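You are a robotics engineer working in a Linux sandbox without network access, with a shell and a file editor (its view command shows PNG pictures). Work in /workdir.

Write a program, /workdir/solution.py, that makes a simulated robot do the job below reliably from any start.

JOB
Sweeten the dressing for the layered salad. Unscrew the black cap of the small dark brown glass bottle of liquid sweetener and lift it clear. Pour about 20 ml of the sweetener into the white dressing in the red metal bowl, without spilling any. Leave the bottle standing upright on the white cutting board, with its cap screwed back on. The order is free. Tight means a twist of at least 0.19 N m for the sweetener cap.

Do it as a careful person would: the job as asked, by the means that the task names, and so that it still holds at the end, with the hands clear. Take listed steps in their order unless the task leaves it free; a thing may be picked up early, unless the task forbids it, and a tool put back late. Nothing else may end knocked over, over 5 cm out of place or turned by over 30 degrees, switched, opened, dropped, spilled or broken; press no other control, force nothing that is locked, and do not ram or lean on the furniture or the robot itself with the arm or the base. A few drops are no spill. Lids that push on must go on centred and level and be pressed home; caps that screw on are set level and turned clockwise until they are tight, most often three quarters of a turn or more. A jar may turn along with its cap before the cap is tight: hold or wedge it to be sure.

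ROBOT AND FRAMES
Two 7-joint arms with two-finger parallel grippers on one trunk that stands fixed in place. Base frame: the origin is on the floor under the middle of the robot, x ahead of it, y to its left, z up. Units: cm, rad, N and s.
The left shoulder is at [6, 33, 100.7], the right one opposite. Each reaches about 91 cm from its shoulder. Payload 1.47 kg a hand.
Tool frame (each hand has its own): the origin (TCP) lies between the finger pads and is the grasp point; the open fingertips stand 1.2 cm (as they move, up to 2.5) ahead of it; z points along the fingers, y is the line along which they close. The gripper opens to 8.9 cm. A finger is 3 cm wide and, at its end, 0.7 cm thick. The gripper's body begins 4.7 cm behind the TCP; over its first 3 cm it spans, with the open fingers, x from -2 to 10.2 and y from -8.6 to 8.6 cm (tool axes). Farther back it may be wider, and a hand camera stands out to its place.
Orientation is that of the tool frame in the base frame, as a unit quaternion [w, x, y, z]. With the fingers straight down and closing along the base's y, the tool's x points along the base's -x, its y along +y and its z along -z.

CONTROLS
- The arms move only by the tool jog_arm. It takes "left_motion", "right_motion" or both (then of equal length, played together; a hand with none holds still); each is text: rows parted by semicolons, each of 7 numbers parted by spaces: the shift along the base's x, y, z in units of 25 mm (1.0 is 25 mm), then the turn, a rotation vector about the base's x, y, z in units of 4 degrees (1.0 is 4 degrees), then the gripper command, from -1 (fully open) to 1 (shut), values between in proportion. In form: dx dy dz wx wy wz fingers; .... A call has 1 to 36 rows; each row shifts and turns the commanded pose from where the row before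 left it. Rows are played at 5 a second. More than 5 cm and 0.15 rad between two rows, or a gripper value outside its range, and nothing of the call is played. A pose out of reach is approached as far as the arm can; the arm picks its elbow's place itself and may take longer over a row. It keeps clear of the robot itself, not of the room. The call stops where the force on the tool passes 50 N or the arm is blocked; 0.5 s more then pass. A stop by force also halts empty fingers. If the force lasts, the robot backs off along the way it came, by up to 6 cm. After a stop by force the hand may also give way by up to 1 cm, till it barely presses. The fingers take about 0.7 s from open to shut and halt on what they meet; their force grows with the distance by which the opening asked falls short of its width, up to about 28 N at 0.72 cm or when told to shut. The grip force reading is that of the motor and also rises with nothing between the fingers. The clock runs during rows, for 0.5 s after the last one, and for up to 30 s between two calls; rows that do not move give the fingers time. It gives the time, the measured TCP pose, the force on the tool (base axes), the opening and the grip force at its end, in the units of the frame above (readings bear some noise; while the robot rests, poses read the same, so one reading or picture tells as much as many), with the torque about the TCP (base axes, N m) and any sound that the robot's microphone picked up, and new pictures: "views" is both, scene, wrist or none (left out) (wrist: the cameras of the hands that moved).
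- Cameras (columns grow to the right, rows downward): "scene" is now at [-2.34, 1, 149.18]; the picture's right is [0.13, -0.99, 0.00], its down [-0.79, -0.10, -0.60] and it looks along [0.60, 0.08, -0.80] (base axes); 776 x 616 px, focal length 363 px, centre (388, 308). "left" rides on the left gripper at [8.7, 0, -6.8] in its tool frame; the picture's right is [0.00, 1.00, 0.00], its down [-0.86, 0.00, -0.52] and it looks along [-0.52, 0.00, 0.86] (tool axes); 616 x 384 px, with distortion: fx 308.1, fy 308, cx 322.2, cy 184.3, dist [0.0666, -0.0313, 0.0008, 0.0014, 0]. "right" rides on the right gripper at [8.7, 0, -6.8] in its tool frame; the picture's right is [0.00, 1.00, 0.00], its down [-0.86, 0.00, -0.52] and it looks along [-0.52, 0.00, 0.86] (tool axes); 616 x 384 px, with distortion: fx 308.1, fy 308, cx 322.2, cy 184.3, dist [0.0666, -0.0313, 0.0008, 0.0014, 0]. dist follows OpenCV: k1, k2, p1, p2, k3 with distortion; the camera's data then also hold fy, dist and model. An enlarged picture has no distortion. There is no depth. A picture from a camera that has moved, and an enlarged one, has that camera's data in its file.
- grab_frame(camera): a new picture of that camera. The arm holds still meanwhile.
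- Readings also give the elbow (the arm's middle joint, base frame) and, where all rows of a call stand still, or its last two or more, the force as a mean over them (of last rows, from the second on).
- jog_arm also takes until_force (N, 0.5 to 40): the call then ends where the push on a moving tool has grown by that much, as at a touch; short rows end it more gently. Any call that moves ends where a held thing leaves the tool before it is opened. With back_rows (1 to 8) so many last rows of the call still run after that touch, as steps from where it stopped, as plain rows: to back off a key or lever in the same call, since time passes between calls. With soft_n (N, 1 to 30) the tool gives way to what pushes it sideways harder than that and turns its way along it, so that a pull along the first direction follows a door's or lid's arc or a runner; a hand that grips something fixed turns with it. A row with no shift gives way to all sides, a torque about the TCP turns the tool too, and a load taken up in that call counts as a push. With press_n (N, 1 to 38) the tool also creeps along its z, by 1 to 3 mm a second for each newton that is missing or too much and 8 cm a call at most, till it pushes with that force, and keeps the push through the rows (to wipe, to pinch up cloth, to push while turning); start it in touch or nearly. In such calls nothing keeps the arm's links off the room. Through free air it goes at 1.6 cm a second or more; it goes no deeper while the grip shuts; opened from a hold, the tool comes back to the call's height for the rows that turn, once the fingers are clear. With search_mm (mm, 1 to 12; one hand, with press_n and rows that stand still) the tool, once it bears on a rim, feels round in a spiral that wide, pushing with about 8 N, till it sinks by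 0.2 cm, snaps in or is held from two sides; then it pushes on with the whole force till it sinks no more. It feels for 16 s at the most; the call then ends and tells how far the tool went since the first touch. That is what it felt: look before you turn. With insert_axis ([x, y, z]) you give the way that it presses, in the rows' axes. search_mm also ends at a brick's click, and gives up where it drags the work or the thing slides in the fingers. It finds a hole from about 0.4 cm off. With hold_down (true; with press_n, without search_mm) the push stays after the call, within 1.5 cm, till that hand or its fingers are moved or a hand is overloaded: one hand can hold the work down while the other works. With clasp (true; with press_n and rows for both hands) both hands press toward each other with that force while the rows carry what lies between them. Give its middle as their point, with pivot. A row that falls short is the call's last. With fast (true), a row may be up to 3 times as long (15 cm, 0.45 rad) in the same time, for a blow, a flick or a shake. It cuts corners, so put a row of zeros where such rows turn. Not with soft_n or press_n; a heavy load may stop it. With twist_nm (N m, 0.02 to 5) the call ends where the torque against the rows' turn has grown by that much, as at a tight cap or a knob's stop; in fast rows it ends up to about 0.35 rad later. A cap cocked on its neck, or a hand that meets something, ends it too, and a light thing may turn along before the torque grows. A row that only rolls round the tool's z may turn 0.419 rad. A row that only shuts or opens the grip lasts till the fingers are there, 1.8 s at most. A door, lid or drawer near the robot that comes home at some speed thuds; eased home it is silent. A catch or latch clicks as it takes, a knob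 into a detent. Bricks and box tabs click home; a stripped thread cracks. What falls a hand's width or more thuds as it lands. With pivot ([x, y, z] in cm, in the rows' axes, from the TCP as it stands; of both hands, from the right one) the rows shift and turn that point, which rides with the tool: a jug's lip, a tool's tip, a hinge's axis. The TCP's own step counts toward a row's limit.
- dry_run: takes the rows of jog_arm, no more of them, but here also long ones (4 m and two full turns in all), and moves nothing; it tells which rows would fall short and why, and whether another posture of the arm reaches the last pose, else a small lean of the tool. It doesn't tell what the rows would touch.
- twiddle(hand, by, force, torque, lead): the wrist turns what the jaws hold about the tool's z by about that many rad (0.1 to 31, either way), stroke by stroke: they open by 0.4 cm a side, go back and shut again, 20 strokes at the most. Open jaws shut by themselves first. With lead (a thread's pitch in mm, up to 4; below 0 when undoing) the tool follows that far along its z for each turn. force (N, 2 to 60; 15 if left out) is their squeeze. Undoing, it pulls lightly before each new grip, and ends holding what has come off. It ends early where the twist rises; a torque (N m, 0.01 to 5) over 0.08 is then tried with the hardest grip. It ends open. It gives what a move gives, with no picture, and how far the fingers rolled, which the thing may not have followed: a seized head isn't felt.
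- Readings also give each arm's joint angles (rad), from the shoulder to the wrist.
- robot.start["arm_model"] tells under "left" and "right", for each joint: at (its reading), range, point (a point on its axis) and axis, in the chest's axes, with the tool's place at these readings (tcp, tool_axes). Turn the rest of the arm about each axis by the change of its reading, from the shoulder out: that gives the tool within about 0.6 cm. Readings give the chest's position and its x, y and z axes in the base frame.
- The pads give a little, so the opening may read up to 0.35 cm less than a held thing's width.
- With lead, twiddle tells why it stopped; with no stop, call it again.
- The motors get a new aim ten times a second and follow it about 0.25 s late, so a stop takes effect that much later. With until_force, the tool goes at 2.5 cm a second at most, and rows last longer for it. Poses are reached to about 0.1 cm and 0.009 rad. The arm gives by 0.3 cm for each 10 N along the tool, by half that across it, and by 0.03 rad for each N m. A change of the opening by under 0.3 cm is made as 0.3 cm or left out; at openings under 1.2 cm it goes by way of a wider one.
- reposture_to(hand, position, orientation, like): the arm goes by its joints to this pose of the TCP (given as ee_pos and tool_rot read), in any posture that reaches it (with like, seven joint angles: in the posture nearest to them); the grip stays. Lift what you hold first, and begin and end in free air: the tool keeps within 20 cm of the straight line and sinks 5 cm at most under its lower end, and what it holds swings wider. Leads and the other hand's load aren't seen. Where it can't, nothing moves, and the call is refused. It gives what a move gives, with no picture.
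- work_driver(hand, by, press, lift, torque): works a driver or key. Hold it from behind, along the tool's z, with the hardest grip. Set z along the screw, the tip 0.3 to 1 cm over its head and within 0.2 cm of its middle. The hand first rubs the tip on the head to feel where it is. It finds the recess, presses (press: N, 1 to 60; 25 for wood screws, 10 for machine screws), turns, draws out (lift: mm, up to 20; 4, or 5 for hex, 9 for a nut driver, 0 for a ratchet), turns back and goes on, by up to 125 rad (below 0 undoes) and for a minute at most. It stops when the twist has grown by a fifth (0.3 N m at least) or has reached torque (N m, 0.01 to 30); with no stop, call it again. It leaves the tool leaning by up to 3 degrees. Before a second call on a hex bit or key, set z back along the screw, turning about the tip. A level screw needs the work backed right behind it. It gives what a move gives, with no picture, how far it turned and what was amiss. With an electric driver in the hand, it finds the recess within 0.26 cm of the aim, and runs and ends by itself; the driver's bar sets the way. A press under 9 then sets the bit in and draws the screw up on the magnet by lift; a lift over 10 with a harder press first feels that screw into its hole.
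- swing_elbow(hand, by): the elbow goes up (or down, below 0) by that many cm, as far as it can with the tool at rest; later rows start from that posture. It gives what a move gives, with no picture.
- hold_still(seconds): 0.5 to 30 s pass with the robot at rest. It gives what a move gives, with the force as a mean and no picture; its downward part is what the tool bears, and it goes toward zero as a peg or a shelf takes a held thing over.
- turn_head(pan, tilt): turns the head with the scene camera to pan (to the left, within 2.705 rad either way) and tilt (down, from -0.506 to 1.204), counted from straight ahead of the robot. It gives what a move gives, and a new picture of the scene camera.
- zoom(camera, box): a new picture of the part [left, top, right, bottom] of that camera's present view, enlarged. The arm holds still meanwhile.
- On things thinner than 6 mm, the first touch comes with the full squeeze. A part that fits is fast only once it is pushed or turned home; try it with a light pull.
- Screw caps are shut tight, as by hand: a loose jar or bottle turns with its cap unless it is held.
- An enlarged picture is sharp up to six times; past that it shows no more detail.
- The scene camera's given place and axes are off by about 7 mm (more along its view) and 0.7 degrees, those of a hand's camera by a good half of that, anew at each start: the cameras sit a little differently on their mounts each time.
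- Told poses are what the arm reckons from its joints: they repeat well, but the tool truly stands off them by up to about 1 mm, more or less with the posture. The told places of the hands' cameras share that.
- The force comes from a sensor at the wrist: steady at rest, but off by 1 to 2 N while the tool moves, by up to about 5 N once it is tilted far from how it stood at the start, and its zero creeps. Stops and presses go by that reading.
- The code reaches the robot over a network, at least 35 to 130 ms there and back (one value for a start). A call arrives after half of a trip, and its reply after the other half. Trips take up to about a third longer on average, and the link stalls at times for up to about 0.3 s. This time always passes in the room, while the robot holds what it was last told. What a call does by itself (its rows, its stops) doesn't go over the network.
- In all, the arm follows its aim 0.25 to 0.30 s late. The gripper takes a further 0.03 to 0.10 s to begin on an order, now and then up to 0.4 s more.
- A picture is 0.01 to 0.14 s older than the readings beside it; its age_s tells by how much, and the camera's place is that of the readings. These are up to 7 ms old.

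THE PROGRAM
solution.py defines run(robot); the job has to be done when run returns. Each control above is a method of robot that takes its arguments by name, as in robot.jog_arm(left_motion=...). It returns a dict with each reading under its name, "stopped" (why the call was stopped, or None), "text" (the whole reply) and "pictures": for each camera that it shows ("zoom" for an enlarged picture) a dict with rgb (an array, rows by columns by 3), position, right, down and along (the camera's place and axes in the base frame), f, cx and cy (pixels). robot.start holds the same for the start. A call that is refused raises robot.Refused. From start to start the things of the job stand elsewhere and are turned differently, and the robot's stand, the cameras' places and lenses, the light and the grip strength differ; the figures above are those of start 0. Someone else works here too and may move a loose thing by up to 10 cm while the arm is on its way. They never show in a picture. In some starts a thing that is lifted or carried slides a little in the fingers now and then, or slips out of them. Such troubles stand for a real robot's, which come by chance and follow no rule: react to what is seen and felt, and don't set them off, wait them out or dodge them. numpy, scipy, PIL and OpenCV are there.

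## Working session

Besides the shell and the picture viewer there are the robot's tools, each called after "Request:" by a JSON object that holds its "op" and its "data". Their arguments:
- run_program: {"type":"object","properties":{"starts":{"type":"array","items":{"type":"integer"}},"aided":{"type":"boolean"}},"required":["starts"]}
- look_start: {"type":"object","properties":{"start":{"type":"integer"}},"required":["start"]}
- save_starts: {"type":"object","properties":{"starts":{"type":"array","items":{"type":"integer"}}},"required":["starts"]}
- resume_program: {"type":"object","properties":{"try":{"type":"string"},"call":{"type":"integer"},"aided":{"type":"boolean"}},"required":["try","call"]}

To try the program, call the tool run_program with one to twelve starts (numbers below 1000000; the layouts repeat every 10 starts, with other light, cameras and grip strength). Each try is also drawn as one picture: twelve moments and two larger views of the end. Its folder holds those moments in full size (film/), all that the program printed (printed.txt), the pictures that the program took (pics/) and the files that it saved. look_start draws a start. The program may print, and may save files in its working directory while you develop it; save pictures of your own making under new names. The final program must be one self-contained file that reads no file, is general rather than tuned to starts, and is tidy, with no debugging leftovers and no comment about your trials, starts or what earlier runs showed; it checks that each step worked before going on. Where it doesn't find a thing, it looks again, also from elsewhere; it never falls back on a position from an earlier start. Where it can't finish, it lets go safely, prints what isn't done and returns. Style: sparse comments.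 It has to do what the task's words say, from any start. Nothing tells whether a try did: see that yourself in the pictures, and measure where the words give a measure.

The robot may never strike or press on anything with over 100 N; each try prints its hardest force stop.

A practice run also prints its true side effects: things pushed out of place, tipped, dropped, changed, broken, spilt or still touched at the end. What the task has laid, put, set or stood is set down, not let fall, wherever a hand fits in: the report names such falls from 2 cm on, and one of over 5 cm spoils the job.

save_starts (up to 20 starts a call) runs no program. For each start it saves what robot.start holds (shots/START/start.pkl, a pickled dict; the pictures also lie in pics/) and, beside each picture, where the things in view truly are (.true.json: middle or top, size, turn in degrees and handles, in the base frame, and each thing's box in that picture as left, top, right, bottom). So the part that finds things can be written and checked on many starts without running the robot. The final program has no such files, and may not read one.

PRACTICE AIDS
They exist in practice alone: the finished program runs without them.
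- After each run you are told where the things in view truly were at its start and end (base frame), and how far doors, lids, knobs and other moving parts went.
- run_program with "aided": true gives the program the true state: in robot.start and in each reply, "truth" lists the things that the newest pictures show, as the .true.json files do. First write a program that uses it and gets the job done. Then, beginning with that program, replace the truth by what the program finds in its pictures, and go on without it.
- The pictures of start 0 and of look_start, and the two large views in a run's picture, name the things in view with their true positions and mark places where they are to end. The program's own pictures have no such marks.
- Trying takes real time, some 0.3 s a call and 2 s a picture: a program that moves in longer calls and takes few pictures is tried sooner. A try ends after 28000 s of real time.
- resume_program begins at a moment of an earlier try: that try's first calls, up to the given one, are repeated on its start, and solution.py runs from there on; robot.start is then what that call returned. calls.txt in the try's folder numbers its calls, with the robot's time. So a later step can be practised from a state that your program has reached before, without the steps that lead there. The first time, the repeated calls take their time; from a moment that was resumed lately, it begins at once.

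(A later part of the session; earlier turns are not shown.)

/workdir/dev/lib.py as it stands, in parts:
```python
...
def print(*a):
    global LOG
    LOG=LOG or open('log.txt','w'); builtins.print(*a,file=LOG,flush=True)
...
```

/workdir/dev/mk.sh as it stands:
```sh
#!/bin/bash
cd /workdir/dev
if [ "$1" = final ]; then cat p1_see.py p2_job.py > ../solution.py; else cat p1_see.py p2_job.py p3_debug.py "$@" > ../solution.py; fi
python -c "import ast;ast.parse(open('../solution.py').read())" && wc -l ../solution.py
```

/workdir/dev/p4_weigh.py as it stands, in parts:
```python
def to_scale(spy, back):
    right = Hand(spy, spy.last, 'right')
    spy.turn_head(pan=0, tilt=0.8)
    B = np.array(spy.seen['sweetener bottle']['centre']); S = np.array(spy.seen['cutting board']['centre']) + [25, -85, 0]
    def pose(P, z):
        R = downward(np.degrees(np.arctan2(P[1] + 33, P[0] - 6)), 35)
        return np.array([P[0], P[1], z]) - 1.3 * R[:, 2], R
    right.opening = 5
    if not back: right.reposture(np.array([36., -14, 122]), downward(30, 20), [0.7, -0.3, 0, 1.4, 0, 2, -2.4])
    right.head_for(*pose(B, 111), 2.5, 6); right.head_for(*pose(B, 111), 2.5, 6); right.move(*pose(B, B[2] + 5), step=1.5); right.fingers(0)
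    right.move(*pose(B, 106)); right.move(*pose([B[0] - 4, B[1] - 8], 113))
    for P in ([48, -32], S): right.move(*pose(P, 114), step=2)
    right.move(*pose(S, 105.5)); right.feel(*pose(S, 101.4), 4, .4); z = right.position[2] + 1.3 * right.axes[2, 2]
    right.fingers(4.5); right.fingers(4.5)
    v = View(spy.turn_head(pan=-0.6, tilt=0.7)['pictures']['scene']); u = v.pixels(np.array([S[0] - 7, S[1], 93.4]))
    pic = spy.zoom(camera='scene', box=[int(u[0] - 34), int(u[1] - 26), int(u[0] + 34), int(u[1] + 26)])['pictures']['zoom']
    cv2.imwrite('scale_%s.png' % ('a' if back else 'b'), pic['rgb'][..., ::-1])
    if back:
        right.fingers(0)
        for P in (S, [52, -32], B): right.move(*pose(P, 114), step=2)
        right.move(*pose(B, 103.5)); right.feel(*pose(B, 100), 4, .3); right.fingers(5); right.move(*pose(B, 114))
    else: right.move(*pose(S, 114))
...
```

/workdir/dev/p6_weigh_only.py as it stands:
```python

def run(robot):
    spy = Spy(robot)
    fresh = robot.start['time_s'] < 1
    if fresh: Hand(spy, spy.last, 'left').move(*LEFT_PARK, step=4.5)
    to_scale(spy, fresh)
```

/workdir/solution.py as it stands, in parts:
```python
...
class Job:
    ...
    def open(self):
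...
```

Request:
{"op": "resume_program", "data": {"try": "028_start1059", "call": 191, "aided": true}}

```text
start 1059: the program ran to its end; ended at 344 s after 17 calls; force stops 0; side effects: none; picture: runs/038_start1059/film.png
truly, at the start (base frame, cm): sweetener bottle middle [53.0, -2.0, 96.5], turned 0.0 degrees; steel bowl middle [57.0, -21.1, 95.8], turned 90.0 degrees; cutting board middle [46.1, 23.4, 91.9], turned 12.0 degrees; sweetener cap middle [53.0, -2.0, 99.1], turned 0.0 degrees; lettuce scrap middle [43.5, 37.0, 92.5], turned 25.0 degrees; lettuce scrap middle [50.2, 37.0, 92.5], turned 110.0 degrees; lettuce scrap middle [57.7, 30.3, 91.5], turned 30.0 degrees; lettuce scrap middle [57.0, 32.0, 91.5], turned 100.0 degrees; lettuce scrap middle [50.0, 46.5, 91.5], turned 20.0 degrees
truly, at the end (base frame, cm): sweetener bottle middle [71.2, -61.6, 98.3], turned -82.0 degrees; steel bowl middle [57.0, -21.1, 95.8], turned 90.0 degrees; cutting board middle [46.1, 23.4, 91.9], turned 12.0 degrees; sweetener cap middle [71.2, -61.6, 100.9], turned -163.0 degrees; kitchen scale middle [72.0, -61.0, 92.3], turned -90.0 degrees; kitchen scale tare button middle [63.4, -66.5, 93.3], slid to -0.0 (shut 0.0, open 0.2); measuring jug middle [93.0, -65.0, 98.6], turned 100.0 degrees; serving spoon middle [75.0, -79.0, 92.5], turned 4.0 degrees; cheese bowl middle [79.5, -41.5, 94.4], turned 0.0 degrees; pea bowl middle [64.5, -39.0, 94.4], turned 0.0 degrees; lettuce scrap middle [43.5, 37.0, 92.5], turned 25.0 degrees; whisk middle [76.0, -87.0, 94.1], turned -5.0 degrees; lettuce scrap middle [50.2, 37.0, 92.5], turned 110.0 degrees; lettuce scrap middle [44.9, 54.6, 91.5], turned 50.0 degrees; lettuce scrap middle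 [50.0, 46.5, 91.5], turned 20.0 degrees; ramekin middle [94.0, -44.0, 93.7], turned 0.0 degrees
truly, parts that move: measure drawer slides from 0 (shut) to 380 (open) mm: 0 at the start, 0 to 0 on the way, 0 at the end; timer dial turns from 0 (shut) to 355 (open) degrees: 0 at the start, 0 to 0 on the way, 0 at the end; cutlery drawer slides from 0 (shut) to 380 (open) mm: 0 at the start, 0 to 0 on the way, 0 at the end; kitchen scale tare button slides from 0 (shut) to 2 (open) mm: -0 at the start, -0 to -0 on the way, -0 at the end; towel drawer slides from 0 (shut) to 380 (open) mm: 0 at the start, 0 to 0 on the way, 0 at the end
```

Request:
{"op": "run_program", "data": {"starts": [150,251,352,453,554,655,756,857,958,1059], "aided": true}}

```text
start 150: the program ran to its end; ended at 49 s after 24 calls; force stops 0; side effects: none; picture: runs/039_start150/film.png
truly, at the start (base frame, cm): sweetener bottle middle [53.0, -2.0, 96.5], turned 0.0 degrees; steel bowl middle [64.7, -19.8, 95.8], turned 10.0 degrees; cutting board middle [46.1, 23.4, 91.9], turned 12.0 degrees; sweetener cap middle [53.0, -2.0, 99.1], turned 0.0 degrees; lettuce scrap middle [43.5, 37.0, 92.5], turned 25.0 degrees; lettuce scrap middle [50.2, 37.0, 92.5], turned 110.0 degrees; lettuce scrap middle [57.7, 30.3, 91.5], turned 30.0 degrees; lettuce scrap middle [57.0, 32.0, 91.5], turned 100.0 degrees; jar lid middle [69.5, 6.0, 92.2], turned 0.0 degrees
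truly, at the end (base frame, cm): sweetener bottle middle [53.0, -1.9, 96.5], turned 1.0 degrees; steel bowl middle [64.7, -19.8, 95.8], turned 10.0 degrees; cutting board middle [46.1, 23.4, 91.9], turned 12.0 degrees; sweetener cap middle [53.0, -1.9, 99.1], turned 1.0 degrees; jar lid middle [69.5, 6.0, 92.2], turned 0.0 degrees; spoon middle [68.5, -2.5, 92.3], turned 4.0 degrees; lettuce scrap middle [43.5, 37.0, 92.5], turned 25.0 degrees; lettuce scrap middle [50.2, 37.0, 92.5], turned 110.0 degrees; lettuce scrap middle [44.9, 54.6, 91.5], turned 50.0 degrees; lettuce scrap middle [50.0, 46.5, 91.5], turned 20.0 degrees; lemon juice cap middle [88.6, -5.5, 111.7], turned -62.0 degrees; lemon juice bottle middle [88.6, -5.5, 102.0], turned -62.0 degrees; measure drawer middle [53.0, -7.5, 75.4], slid to 0.0 (shut 0.0, open 38.0); onion bowl middle [56.9, 52.7, 94.7], turned 0.0 degrees; lettuce scrap middle [57.7, 30.3, 91.5], turned 30.0 degrees; lettuce scrap middle [57.0, 32.0, 91.5], turned 100.0 degrees
truly, parts that move: measure drawer slides from 0 (shut) to 380 (open) mm: 0 at the start, 0 to 0 on the way, 0 at the end; kitchen scale tare button slides from 0 (shut) to 2 (open) mm: -0 at the start, -0 to -0 on the way, -0 at the end; towel drawer slides from 0 (shut) to 380 (open) mm: 0 at the start, 0 to 0 on the way, 0 at the end

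start 251: the program ran to its end; ended at 50 s after 24 calls; force stops 0; side effects: none; picture: runs/039_start251/film.png
truly, at the start (base frame, cm): sweetener bottle middle [53.0, 3.0, 96.5], turned 0.0 degrees; steel bowl middle [66.2, -13.0, 95.8], turned 7.0 degrees; cutting board middle [46.1, 28.4, 91.9], turned 12.0 degrees; sweetener cap middle [53.0, 3.0, 99.1], turned 0.0 degrees; lettuce scrap middle [43.5, 42.0, 92.5], turned 25.0 degrees; lettuce scrap middle [50.2, 42.0, 92.5], turned 110.0 degrees; lettuce scrap middle [57.7, 35.3, 91.5], turned 30.0 degrees; lettuce scrap middle [57.0, 37.0, 91.5], turned 100.0 degrees
truly, at the end (base frame, cm): sweetener bottle middle [53.0, 3.0, 96.5], turned 1.0 degrees; steel bowl middle [66.2, -13.0, 95.8], turned 7.0 degrees; cutting board middle [46.1, 28.4, 91.9], turned 12.0 degrees; sweetener cap middle [53.0, 3.0, 99.1], turned 1.0 degrees; jar lid middle [69.5, 11.0, 92.2], turned 0.0 degrees; spoon middle [68.5, 2.5, 92.3], turned 4.0 degrees; lettuce scrap middle [43.5, 42.0, 92.5], turned 25.0 degrees; lettuce scrap middle [50.2, 42.0, 92.5], turned 110.0 degrees; lemon juice cap middle [88.6, -0.5, 111.7], turned -62.0 degrees; lettuce scrap middle [50.0, 51.5, 91.5], turned 20.0 degrees; lettuce scrap middle [44.9, 59.6, 91.5], turned 50.0 degrees; lemon juice bottle middle [88.6, -0.5, 102.0], turned -62.0 degrees; measure drawer middle [53.0, -2.5, 75.4], slid to 0.0 (shut 0.0, open 38.0); lettuce scrap middle [57.7, 35.3, 91.5], turned 30.0 degrees; lettuce scrap middle [57.0, 37.0, 91.5], turned 100.0 degrees; onion bowl middle [56.9, 57.7, 94.7], turned 0.0 degrees
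truly, parts that move: measure drawer slides from 0 (shut) to 380 (open) mm: 0 at the start, 0 to 0 on the way, 0 at the end; kitchen scale tare button slides from 0 (shut) to 2 (open) mm: -0 at the start, -0 to -0 on the way, -0 at the end; towel drawer slides from 0 (shut) to 380 (open) mm: 0 at the start, 0 to 0 on the way, 0 at the end

start 352: the program ran to its end; ended at 49 s after 24 calls; force stops 0; side effects: none; picture: runs/039_start352/film.png
truly, at the start (base frame, cm): sweetener bottle middle [53.0, -2.0, 96.5], turned 0.0 degrees; steel bowl middle [50.8, -17.3, 95.8], turned 180.0 degrees; cutting board middle [46.1, 23.4, 91.9], turned 12.0 degrees; sweetener cap middle [53.0, -2.0, 99.1], turned 0.0 degrees; lettuce scrap middle [43.5, 37.0, 92.5], turned 25.0 degrees; lettuce scrap middle [50.2, 37.0, 92.5], turned 110.0 degrees; lettuce scrap middle [57.7, 30.3, 91.5], turned 30.0 degrees; lettuce scrap middle [57.0, 32.0, 91.5], turned 100.0 degrees
truly, at the end (base frame, cm): sweetener bottle middle [53.0, -1.9, 96.5], turned 1.0 degrees; steel bowl middle [50.8, -19.0, 95.8], turned 180.0 degrees; cutting board middle [46.1, 23.4, 91.9], turned 12.0 degrees; sweetener cap middle [53.0, -1.9, 99.1], turned 1.0 degrees; jar lid middle [69.5, 6.0, 92.2], turned 0.0 degrees; spoon middle [68.5, -2.5, 92.3], turned 4.0 degrees; lettuce scrap middle [43.5, 37.0, 92.5], turned 25.0 degrees; lettuce scrap middle [44.9, 54.6, 91.5], turned 50.0 degrees; lettuce scrap middle [50.2, 37.0, 92.5], turned 110.0 degrees; lemon juice cap middle [88.6, -5.5, 111.7], turned -62.0 degrees; lettuce scrap middle [50.0, 46.5, 91.5], turned 20.0 degrees; lemon juice bottle middle [88.6, -5.5, 102.0], turned -62.0 degrees; measure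 drawer middle [53.0, -7.5, 75.4], slid to 0.0 (shut 0.0, open 38.0); onion bowl middle [56.9, 52.7, 94.7], turned 0.0 degrees; lettuce scrap middle [57.7, 30.3, 91.5], turned 30.0 degrees; cherry tomato middle [84.0, -17.0, 92.8], turned 100.0 degrees
truly, parts that move: measure drawer slides from 0 (shut) to 380 (open) mm: 0 at the start, 0 to 0 on the way, 0 at the end; kitchen scale tare button slides from 0 (shut) to 2 (open) mm: -0 at the start, -0 to -0 on the way, -0 at the end; towel drawer slides from 0 (shut) to 380 (open) mm: 0 at the start, 0 to 0 on the way, 0 at the end

start 453: the program ran to its end; ended at 50 s after 24 calls; force stops 0; side effects: none; picture: runs/039_start453/film.png
truly, at the start (base frame, cm): sweetener bottle middle [48.0, 3.0, 96.5], turned 0.0 degrees; steel bowl middle [54.1, -12.2, 95.8], turned 91.0 degrees; cutting board middle [41.1, 28.4, 91.9], turned 12.0 degrees; sweetener cap middle [48.0, 3.0, 99.1], turned 0.0 degrees
truly, at the end (base frame, cm): sweetener bottle middle [48.0, 3.1, 96.5], turned 0.0 degrees; steel bowl middle [54.1, -12.2, 95.8], turned 91.0 degrees; cutting board middle [41.1, 28.4, 91.9], turned 12.0 degrees; sweetener cap middle [48.0, 3.1, 99.1], turned 0.0 degrees; jar lid middle [64.5, 11.0, 92.2], turned 0.0 degrees; spoon middle [63.5, 2.5, 92.3], turned 4.0 degrees; lettuce scrap middle [38.5, 42.0, 92.5], turned 25.0 degrees; lettuce scrap middle [45.2, 42.0, 92.5], turned 110.0 degrees; lettuce scrap middle [45.0, 51.5, 91.5], turned 20.0 degrees; lettuce scrap middle [39.9, 59.6, 91.5], turned 50.0 degrees; lemon juice cap middle [83.6, -0.5, 111.7], turned -62.0 degrees; lettuce scrap middle [52.0, 37.0, 91.5], turned 100.0 degrees; lettuce scrap middle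 [52.7, 35.3, 91.5], turned 30.0 degrees; onion bowl middle [51.9, 57.7, 94.7], turned 0.0 degrees; lemon juice bottle middle [83.6, -0.5, 102.0], turned -62.0 degrees; measure drawer middle [48.0, -2.5, 75.4], slid to 0.0 (shut 0.0, open 38.0)
truly, parts that move: measure drawer slides from 0 (shut) to 380 (open) mm: 0 at the start, 0 to 0 on the way, 0 at the end; kitchen scale tare button slides from 0 (shut) to 2 (open) mm: -0 at the start, -0 to -0 on the way, -0 at the end; towel drawer slides from 0 (shut) to 380 (open) mm: 0 at the start, 0 to 0 on the way, 0 at the end

start 554: the program ran to its end; ended at 54 s after 24 calls; force stops 0; side effects: none; picture: runs/039_start554/film.png
truly, at the start (base frame, cm): sweetener bottle middle [58.0, 3.0, 96.5], turned 0.0 degrees; steel bowl middle [68.2, -11.9, 95.8], turned 90.0 degrees; cutting board middle [51.1, 28.4, 91.9], turned 12.0 degrees; sweetener cap middle [58.0, 3.0, 99.1], turned 0.0 degrees
truly, at the end (base frame, cm): sweetener bottle middle [57.9, 3.0, 96.5], turned 1.0 degrees; steel bowl middle [68.2, -11.9, 95.8], turned 90.0 degrees; cutting board middle [51.1, 28.4, 91.9], turned 12.0 degrees; sweetener cap middle [57.9, 3.0, 99.1], turned 1.0 degrees; jar lid middle [74.5, 11.0, 92.2], turned 0.0 degrees; spoon middle [73.5, 2.5, 92.3], turned 4.0 degrees; lettuce scrap middle [48.5, 42.0, 92.5], turned 25.0 degrees; lemon juice cap middle [93.6, -0.5, 111.7], turned -62.0 degrees; lettuce scrap middle [55.2, 42.0, 92.5], turned 110.0 degrees; lemon juice bottle middle [93.6, -0.5, 102.0], turned -62.0 degrees; measure drawer middle [58.0, -2.5, 75.4], slid to 0.0 (shut 0.0, open 38.0); lettuce scrap middle [49.9, 59.6, 91.5], turned 50.0 degrees; lettuce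 scrap middle [55.0, 51.5, 91.5], turned 20.0 degrees; lettuce scrap middle [62.7, 35.3, 91.5], turned 30.0 degrees; cherry tomato middle [89.0, -12.0, 92.8], turned 100.0 degrees; mayonnaise jar middle [89.9, 23.2, 99.8], turned -41.0 degrees
truly, parts that move: measure drawer slides from 0 (shut) to 380 (open) mm: 0 at the start, 0 to 0 on the way, 0 at the end; kitchen scale tare button slides from 0 (shut) to 2 (open) mm: -0 at the start, -0 to -0 on the way, -0 at the end; towel drawer slides from 0 (shut) to 380 (open) mm: 0 at the start, 0 to 0 on the way, 0 at the end

start 655: the program ran to its end; ended at 52 s after 24 calls; force stops 0; side effects: none; picture: runs/039_start655/film.png
truly, at the start (base frame, cm): sweetener bottle middle [58.0, -2.0, 96.5], turned 0.0 degrees; steel bowl middle [68.7, -19.5, 95.8], turned -167.0 degrees; cutting board middle [51.1, 23.4, 91.9], turned 12.0 degrees; sweetener cap middle [58.0, -2.0, 99.1], turned 0.0 degrees; lettuce scrap middle [48.5, 37.0, 92.5], turned 25.0 degrees; lettuce scrap middle [55.2, 37.0, 92.5], turned 110.0 degrees; lettuce scrap middle [62.7, 30.3, 91.5], turned 30.0 degrees; lettuce scrap middle [62.0, 32.0, 91.5], turned 100.0 degrees
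truly, at the end (base frame, cm): sweetener bottle middle [58.0, -2.1, 96.5], turned 0.0 degrees; steel bowl middle [68.7, -19.5, 95.8], turned -167.0 degrees; cutting board middle [51.1, 23.4, 91.9], turned 12.0 degrees; sweetener cap middle [58.0, -2.1, 99.1], turned 0.0 degrees; jar lid middle [74.5, 6.0, 92.2], turned 0.0 degrees; spoon middle [73.5, -2.5, 92.3], turned 4.0 degrees; lettuce scrap middle [48.5, 37.0, 92.5], turned 25.0 degrees; lemon juice cap middle [93.6, -5.5, 111.7], turned -62.0 degrees; lettuce scrap middle [49.9, 54.6, 91.5], turned 50.0 degrees; lettuce scrap middle [55.2, 37.0, 92.5], turned 110.0 degrees; lettuce scrap middle [55.0, 46.5, 91.5], turned 20.0 degrees; lemon juice bottle middle [93.6, -5.5, 102.0], turned -62.0 degrees; measure drawer middle [58.0, -7.5, 75.4], slid to 0.0 (shut 0.0, open 38.0); lettuce scrap middle [62.7, 30.3, 91.5], turned 30.0 degrees; cherry tomato middle [89.0, -17.0, 92.8], turned 100.0 degrees; lettuce scrap middle [62.0, 32.0, 91.5], turned 100.0 degrees
truly, parts that move: measure drawer slides from 0 (shut) to 380 (open) mm: 0 at the start, 0 to 0 on the way, 0 at the end; kitchen scale tare button slides from 0 (shut) to 2 (open) mm: -0 at the start, -0 to -0 on the way, -0 at the end; towel drawer slides from 0 (shut) to 380 (open) mm: 0 at the start, 0 to 0 on the way, 0 at the end

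start 756: the program ran to its end; ended at 51 s after 24 calls; force stops 0; side effects: none; picture: runs/039_start756/film.png
truly, at the start (base frame, cm): sweetener bottle middle [53.0, -2.0, 96.5], turned 0.0 degrees; steel bowl middle [61.0, -17.4, 95.8], turned -2.0 degrees; cutting board middle [46.1, 23.4, 91.9], turned 12.0 degrees; sweetener cap middle [53.0, -2.0, 99.1], turned 0.0 degrees
truly, at the end (base frame, cm): sweetener bottle middle [53.0, -2.0, 96.5], turned 0.0 degrees; steel bowl middle [61.0, -17.4, 95.8], turned -2.0 degrees; cutting board middle [46.1, 23.4, 91.9], turned 12.0 degrees; sweetener cap middle [53.0, -2.0, 99.1], turned 0.0 degrees; jar lid middle [69.5, 6.0, 92.2], turned 0.0 degrees; spoon middle [68.5, -2.5, 92.3], turned 4.0 degrees; lettuce scrap middle [43.5, 37.0, 92.5], turned 25.0 degrees; lettuce scrap middle [50.2, 37.0, 92.5], turned 110.0 degrees; lettuce scrap middle [44.9, 54.6, 91.5], turned 50.0 degrees; lemon juice cap middle [88.6, -5.5, 111.7], turned -62.0 degrees; lettuce scrap middle [50.0, 46.5, 91.5], turned 20.0 degrees; lemon juice bottle middle [88.6, -5.5, 102.0], turned -62.0 degrees; measure drawer middle [53.0, -7.5, 75.4], slid to 0.0 (shut 0.0, open 38.0); onion bowl middle [56.9, 52.7, 94.7], turned 0.0 degrees; lettuce scrap middle [57.7, 30.3, 91.5], turned 30.0 degrees; cherry tomato middle [84.0, -17.0, 92.8], turned 100.0 degrees
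truly, parts that move: measure drawer slides from 0 (shut) to 380 (open) mm: 0 at the start, 0 to 0 on the way, 0 at the end; kitchen scale tare button slides from 0 (shut) to 2 (open) mm: -0 at the start, -0 to -0 on the way, -0 at the end; towel drawer slides from 0 (shut) to 380 (open) mm: 0 at the start, 0 to 0 on the way, 0 at the end

start 857: the program ran to its end; ended at 50 s after 24 calls; force stops 0; side effects: none; picture: runs/039_start857/film.png
truly, at the start (base frame, cm): sweetener bottle middle [48.0, -2.0, 96.5], turned 0.0 degrees; steel bowl middle [50.7, -17.3, 95.8], turned 89.0 degrees; cutting board middle [41.1, 23.4, 91.9], turned 12.0 degrees; sweetener cap middle [48.0, -2.0, 99.1], turned 0.0 degrees; lettuce scrap middle [38.5, 37.0, 92.5], turned 25.0 degrees; lettuce scrap middle [52.7, 30.3, 91.5], turned 30.0 degrees; lettuce scrap middle [45.2, 37.0, 92.5], turned 110.0 degrees; lettuce scrap middle [52.0, 32.0, 91.5], turned 100.0 degrees; jar lid middle [64.5, 6.0, 92.2], turned 0.0 degrees
truly, at the end (base frame, cm): sweetener bottle middle [48.0, -1.9, 96.5], turned 0.0 degrees; steel bowl middle [50.6, -18.0, 95.8], turned 95.0 degrees; cutting board middle [41.1, 23.4, 91.9], turned 12.0 degrees; sweetener cap middle [48.0, -1.9, 99.1], turned 0.0 degrees; jar lid middle [64.5, 6.0, 92.2], turned 0.0 degrees; spoon middle [63.5, -2.5, 92.3], turned 4.0 degrees; lettuce scrap middle [38.5, 37.0, 92.5], turned 25.0 degrees; lettuce scrap middle [45.2, 37.0, 92.5], turned 110.0 degrees; lettuce scrap middle [45.0, 46.5, 91.5], turned 20.0 degrees; lemon juice cap middle [83.6, -5.5, 111.7], turned -62.0 degrees; onion bowl middle [51.9, 52.7, 94.7], turned 0.0 degrees; lettuce scrap middle [52.0,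 32.0, 91.5], turned 100.0 degrees; lemon juice bottle middle [83.6, -5.5, 102.0], turned -62.0 degrees; lettuce scrap middle [52.7, 30.3, 91.5], turned 30.0 degrees; measure drawer middle [48.0, -7.5, 75.4], slid to 0.0 (shut 0.0, open 38.0); cherry tomato middle [79.0, -17.0, 92.8], turned 100.0 degrees
truly, parts that move: measure drawer slides from 0 (shut) to 380 (open) mm: 0 at the start, 0 to 0 on the way, 0 at the end; kitchen scale tare button slides from 0 (shut) to 2 (open) mm: -0 at the start, -0 to -0 on the way, -0 at the end; towel drawer slides from 0 (shut) to 380 (open) mm: 0 at the start, 0 to 0 on the way, 0 at the end

start 958: the program ran to its end; ended at 53 s after 24 calls; force stops 0; side effects: none; picture: runs/039_start958/film.png
truly, at the start (base frame, cm): sweetener bottle middle [53.0, 3.0, 96.5], turned 0.0 degrees; steel bowl middle [45.6, -19.1, 95.8], turned -92.0 degrees; cutting board middle [46.1, 28.4, 91.9], turned 12.0 degrees; sweetener cap middle [53.0, 3.0, 99.1], turned 0.0 degrees; lettuce scrap middle [43.5, 42.0, 92.5], turned 25.0 degrees; lettuce scrap middle [50.2, 42.0, 92.5], turned 110.0 degrees; lettuce scrap middle [57.7, 35.3, 91.5], turned 30.0 degrees; lettuce scrap middle [57.0, 37.0, 91.5], turned 100.0 degrees
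truly, at the end (base frame, cm): sweetener bottle middle [53.0, 3.0, 96.5], turned 0.0 degrees; steel bowl middle [45.6, -19.1, 95.8], turned -92.0 degrees; cutting board middle [46.1, 28.4, 91.9], turned 12.0 degrees; sweetener cap middle [53.0, 3.0, 99.1], turned 0.0 degrees; jar lid middle [69.5, 11.0, 92.2], turned 0.0 degrees; spoon middle [68.5, 2.5, 92.3], turned 4.0 degrees; lettuce scrap middle [43.5, 42.0, 92.5], turned 25.0 degrees; lettuce scrap middle [50.2, 42.0, 92.5], turned 110.0 degrees; lemon juice cap middle [88.6, -0.5, 111.7], turned -62.0 degrees; lettuce scrap middle [50.0, 51.5, 91.5], turned 20.0 degrees; lemon juice bottle middle [88.6, -0.5, 102.0], turned -62.0 degrees; measure drawer middle [53.0, -2.5, 75.4], slid to 0.0 (shut 0.0, open 38.0); lettuce scrap middle [57.7, 35.3, 91.5], turned 30.0 degrees; lettuce scrap middle [57.0, 37.0, 91.5], turned 100.0 degrees; cherry tomato middle [84.0, -12.0, 92.8], turned 100.0 degrees; onion bowl middle [56.9, 57.7, 94.7], turned 0.0 degrees
truly, parts that move: measure drawer slides from 0 (shut) to 380 (open) mm: 0 at the start, 0 to 0 on the way, 0 at the end; kitchen scale tare button slides from 0 (shut) to 2 (open) mm: -0 at the start, -0 to -0 on the way, -0 at the end; towel drawer slides from 0 (shut) to 380 (open) mm: 0 at the start, 0 to 0 on the way, 0 at the end

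start 1059: the program ran to its end; ended at 49 s after 24 calls; force stops 0; side effects: none; picture: runs/039_start1059/film.png
truly, at the start (base frame, cm): sweetener bottle middle [53.0, -2.0, 96.5], turned 0.0 degrees; steel bowl middle [57.0, -21.1, 95.8], turned 90.0 degrees; cutting board middle [46.1, 23.4, 91.9], turned 12.0 degrees; sweetener cap middle [53.0, -2.0, 99.1], turned 0.0 degrees; lettuce scrap middle [43.5, 37.0, 92.5], turned 25.0 degrees; lettuce scrap middle [50.2, 37.0, 92.5], turned 110.0 degrees; lettuce scrap middle [57.7, 30.3, 91.5], turned 30.0 degrees; lettuce scrap middle [57.0, 32.0, 91.5], turned 100.0 degrees; lettuce scrap middle [50.0, 46.5, 91.5], turned 20.0 degrees
truly, at the end (base frame, cm): sweetener bottle middle [53.1, -2.0, 96.5], turned 1.0 degrees; steel bowl middle [57.0, -21.1, 95.8], turned 90.0 degrees; cutting board middle [46.1, 23.4, 91.9], turned 12.0 degrees; sweetener cap middle [53.1, -2.0, 99.1], turned 1.0 degrees; jar lid middle [69.5, 6.0, 92.2], turned 0.0 degrees; spoon middle [68.5, -2.5, 92.3], turned 4.0 degrees; lettuce scrap middle [43.5, 37.0, 92.5], turned 25.0 degrees; lettuce scrap middle [44.9, 54.6, 91.5], turned 50.0 degrees; lettuce scrap middle [50.2, 37.0, 92.5], turned 110.0 degrees; lettuce scrap middle [50.0, 46.5, 91.5], turned 20.0 degrees; lemon juice cap middle [88.6, -5.5, 111.7], turned -62.0 degrees; lemon juice bottle middle [88.6, -5.5, 102.0], turned -62.0 degrees; measure drawer middle [53.0, -7.5, 75.4], slid to 0.0 (shut 0.0, open 38.0); onion bowl middle [56.9, 52.7, 94.7], turned 0.0 degrees; lettuce scrap middle [57.7, 30.3, 91.5], turned 30.0 degrees; cherry tomato middle [84.0, -17.0, 92.8], turned 100.0 degrees
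truly, parts that move: measure drawer slides from 0 (shut) to 380 (open) mm: 0 at the start, 0 to 0 on the way, 0 at the end; kitchen scale tare button slides from 0 (shut) to 2 (open) mm: -0 at the start, -0 to -0 on the way, -0 at the end; towel drawer slides from 0 (shut) to 380 (open) mm: 0 at the start, 0 to 0 on the way, 0 at the end
```

```bash
cd /workdir/dev; sed -i 's/right.move(\*pose(B, B\[2\] + 5), step=1.5); right.fingers(0)/right.head_for(*pose(B, B[2] + 5), 1.5, 6); right.head_for(*pose(B, B[2] + 5), 1.5, 6); right.fingers(0)/; s/right.move(\*pose(B, 106)); right.move/right.head_for(*pose(B, 106), 2, 6); right.move/' p4_weigh.py; ./mk.sh p4_weigh.py p6_weigh_only.py
```

```text
813 ../solution.py
```

Request:
{"op": "resume_program", "data": {"try": "028_start352", "call": 221, "aided": true}}

```text
start 352: the program ran to its end; ended at 325 s after 18 calls; force stops 0; side effects: none; picture: runs/040_start352/film.png
truly, at the start (base frame, cm): sweetener bottle middle [53.0, -2.0, 96.5], turned 0.0 degrees; steel bowl middle [50.8, -17.3, 95.8], turned 180.0 degrees; cutting board middle [46.1, 23.4, 91.9], turned 12.0 degrees; sweetener cap middle [53.0, -2.0, 99.1], turned 0.0 degrees; lettuce scrap middle [43.5, 37.0, 92.5], turned 25.0 degrees; lettuce scrap middle [50.2, 37.0, 92.5], turned 110.0 degrees; lettuce scrap middle [57.7, 30.3, 91.5], turned 30.0 degrees; lettuce scrap middle [57.0, 32.0, 91.5], turned 100.0 degrees
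truly, at the end (base frame, cm): sweetener bottle middle [71.1, -61.4, 98.3], turned -82.0 degrees; steel bowl middle [50.8, -17.3, 95.8], turned 180.0 degrees; cutting board middle [46.1, 23.4, 91.9], turned 12.0 degrees; sweetener cap middle [71.1, -61.4, 100.9], turned -168.0 degrees; kitchen scale middle [72.0, -61.0, 92.3], turned -90.0 degrees; kitchen scale tare button middle [63.4, -66.5, 93.3], slid to -0.0 (shut 0.0, open 0.2); measuring jug middle [93.0, -65.0, 98.6], turned 100.0 degrees; cheese bowl middle [79.5, -41.5, 94.4], turned 0.0 degrees; serving spoon middle [75.0, -79.0, 92.5], turned 4.0 degrees; pea bowl middle [64.5, -39.0, 94.4], turned 0.0 degrees; lettuce scrap middle [43.5, 37.0, 92.5], turned 25.0 degrees; whisk middle [76.0, -87.0, 94.1], turned -5.0 degrees; lettuce scrap middle [44.9, 54.6, 91.5], turned 50.0 degrees; lettuce scrap middle [50.2, 37.0, 92.5], turned 110.0 degrees; lettuce scrap middle [50.0, 46.5, 91.5], turned 20.0 degrees; ramekin middle [94.0, -44.0, 93.7], turned 0.0 degrees
truly, parts that move: measure drawer slides from 0 (shut) to 380 (open) mm: 0 at the start, 0 to 0 on the way, 0 at the end; timer dial turns from 0 (shut) to 355 (open) degrees: 0 at the start, 0 to 0 on the way, 0 at the end; cutlery drawer slides from 0 (shut) to 380 (open) mm: 0 at the start, 0 to 0 on the way, 0 at the end; kitchen scale tare button slides from 0 (shut) to 2 (open) mm: -0 at the start, -0 to -0 on the way, -0 at the end; towel drawer slides from 0 (shut) to 380 (open) mm: 0 at the start, 0 to 0 on the way, 0 at the end
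```

Request:
{"op": "resume_program", "data": {"try": "028_start857", "call": 225, "aided": true}}

```text
start 857: the program ran to its end; ended at 341 s after 18 calls; force stops 0; side effects: none; picture: runs/041_start857/film.png
truly, at the start (base frame, cm): sweetener bottle middle [48.0, -2.0, 96.5], turned 0.0 degrees; steel bowl middle [50.7, -17.3, 95.8], turned 89.0 degrees; cutting board middle [41.1, 23.4, 91.9], turned 12.0 degrees; sweetener cap middle [48.0, -2.0, 99.1], turned 0.0 degrees; lettuce scrap middle [38.5, 37.0, 92.5], turned 25.0 degrees; lettuce scrap middle [52.7, 30.3, 91.5], turned 30.0 degrees; lettuce scrap middle [45.2, 37.0, 92.5], turned 110.0 degrees; lettuce scrap middle [52.0, 32.0, 91.5], turned 100.0 degrees; jar lid middle [64.5, 6.0, 92.2], turned 0.0 degrees
truly, at the end (base frame, cm): sweetener bottle middle [41.0, 25.0, 97.5], turned -3.0 degrees; steel bowl middle [50.7, -17.3, 95.8], turned 89.0 degrees; cutting board middle [41.1, 23.4, 91.9], turned 12.0 degrees; kitchen scale middle [67.0, -61.0, 92.3], turned -90.0 degrees; kitchen scale tare button middle [58.4, -66.5, 93.3], slid to -0.0 (shut 0.0, open 0.2); sweetener cap middle [41.0, 25.0, 100.1], turned -90.0 degrees; measuring jug middle [88.0, -65.0, 98.6], turned 100.0 degrees; serving spoon middle [70.0, -79.0, 92.5], turned 4.0 degrees; cheese bowl middle [74.5, -41.5, 94.4], turned 0.0 degrees; lettuce scrap middle [38.5, 37.0, 92.5], turned 25.0 degrees; pea bowl middle [59.5, -39.0, 94.4], turned 0.0 degrees; lettuce scrap middle [45.2, 37.0, 92.5], turned 110.0 degrees; lettuce scrap middle [45.0, 46.5, 91.5], turned 20.0 degrees; lettuce scrap middle [39.9, 54.6, 91.5], turned 50.0 degrees; whisk middle [71.0, -87.0, 94.1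], turned -5.0 degrees; ramekin middle [89.0, -44.0, 93.7], turned 0.0 degrees
truly, parts that move: measure drawer slides from 0 (shut) to 380 (open) mm: 0 at the start, 0 to 0 on the way, 0 at the end; cutlery drawer slides from 0 (shut) to 380 (open) mm: 0 at the start, 0 to 0 on the way, 0 at the end; towel drawer slides from 0 (shut) to 380 (open) mm: 0 at the start, 0 to 0 on the way, 0 at the end; kitchen scale tare button slides from 0 (shut) to 2 (open) mm: -0 at the start, -0 to -0 on the way, -0 at the end
```

```bash
cd /workdir/dev; cp final_v2.py ../solution.py; F=""; for n in 150 251 352 453 554 655 756 857 958 1059; do F="$F ../runs/039_start$n/scale_a.png $(ls ../runs/0{29,3[0-8],4?}_start$n/scale_b.png 2>/dev/null | tail -1)"; done; echo $F; python - $F <<'E'
import sys
from PIL import Image,ImageDraw
fs=sys.argv[1:]; W=Image.new('RGB',(4*300,5*230))
for i,f in enumerate(fs):
    im=Image.open(f).convert('RGB').resize((300,230)); ImageDraw.Draw(im).text((3,3),f.split('start')[1],fill=(0,255,255)); W.paste(im,(i%4*300,i//4*230))
W.save('m.png')
E
```

```text
../runs/039_start150/scale_a.png ../runs/029_start150/scale_b.png ../runs/039_start251/scale_a.png ../runs/030_start251/scale_b.png ../runs/039_start352/scale_a.png ../runs/040_start352/scale_b.png ../runs/039_start453/scale_a.png ../runs/032_start453/scale_b.png ../runs/039_start554/scale_a.png ../runs/033_start554/scale_b.png ../runs/039_start655/scale_a.png ../runs/034_start655/scale_b.png ../runs/039_start756/scale_a.png ../runs/035_start756/scale_b.png ../runs/039_start857/scale_a.png ../runs/041_start857/scale_b.png ../runs/039_start958/scale_a.png ../runs/037_start958/scale_b.png ../runs/039_start1059/scale_a.png ../runs/038_start1059/scale_b.png
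```

View /workdir/dev/m.png

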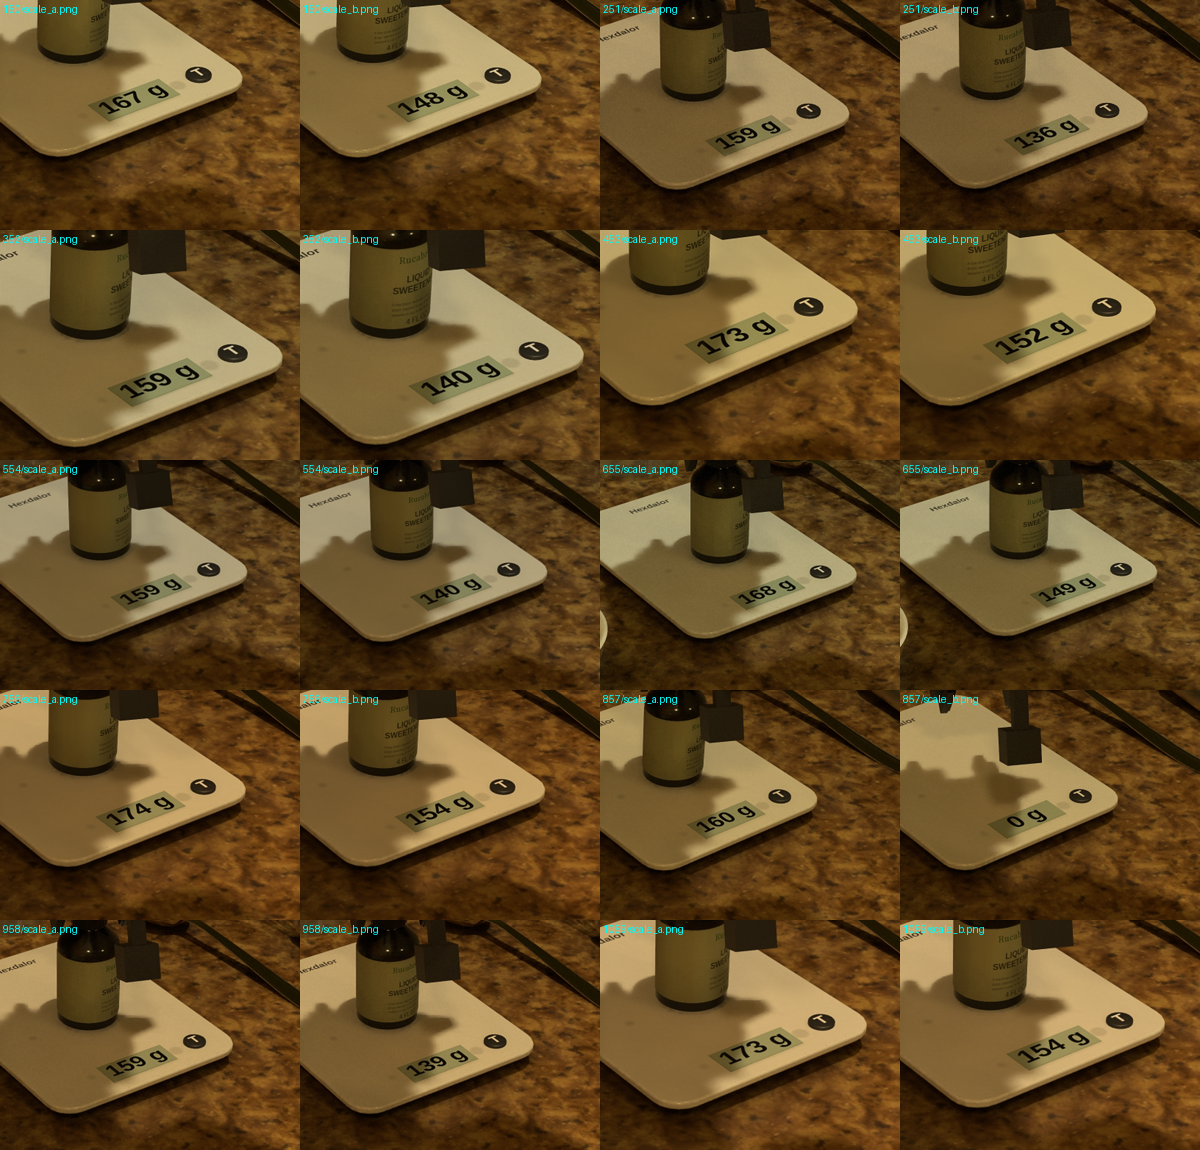

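```bash
cd /workdir; cmp solution.py dev/final_v2.py && echo same; wc -l solution.py; grep -nE "open\(|pickle|truth|imwrite|\.save\(|json" solution.py; python -c "import ast;ast.parse(open('solution.py').read());print('ok')"
```

```text
same
718 solution.py
486:    def open(self):
ok
```

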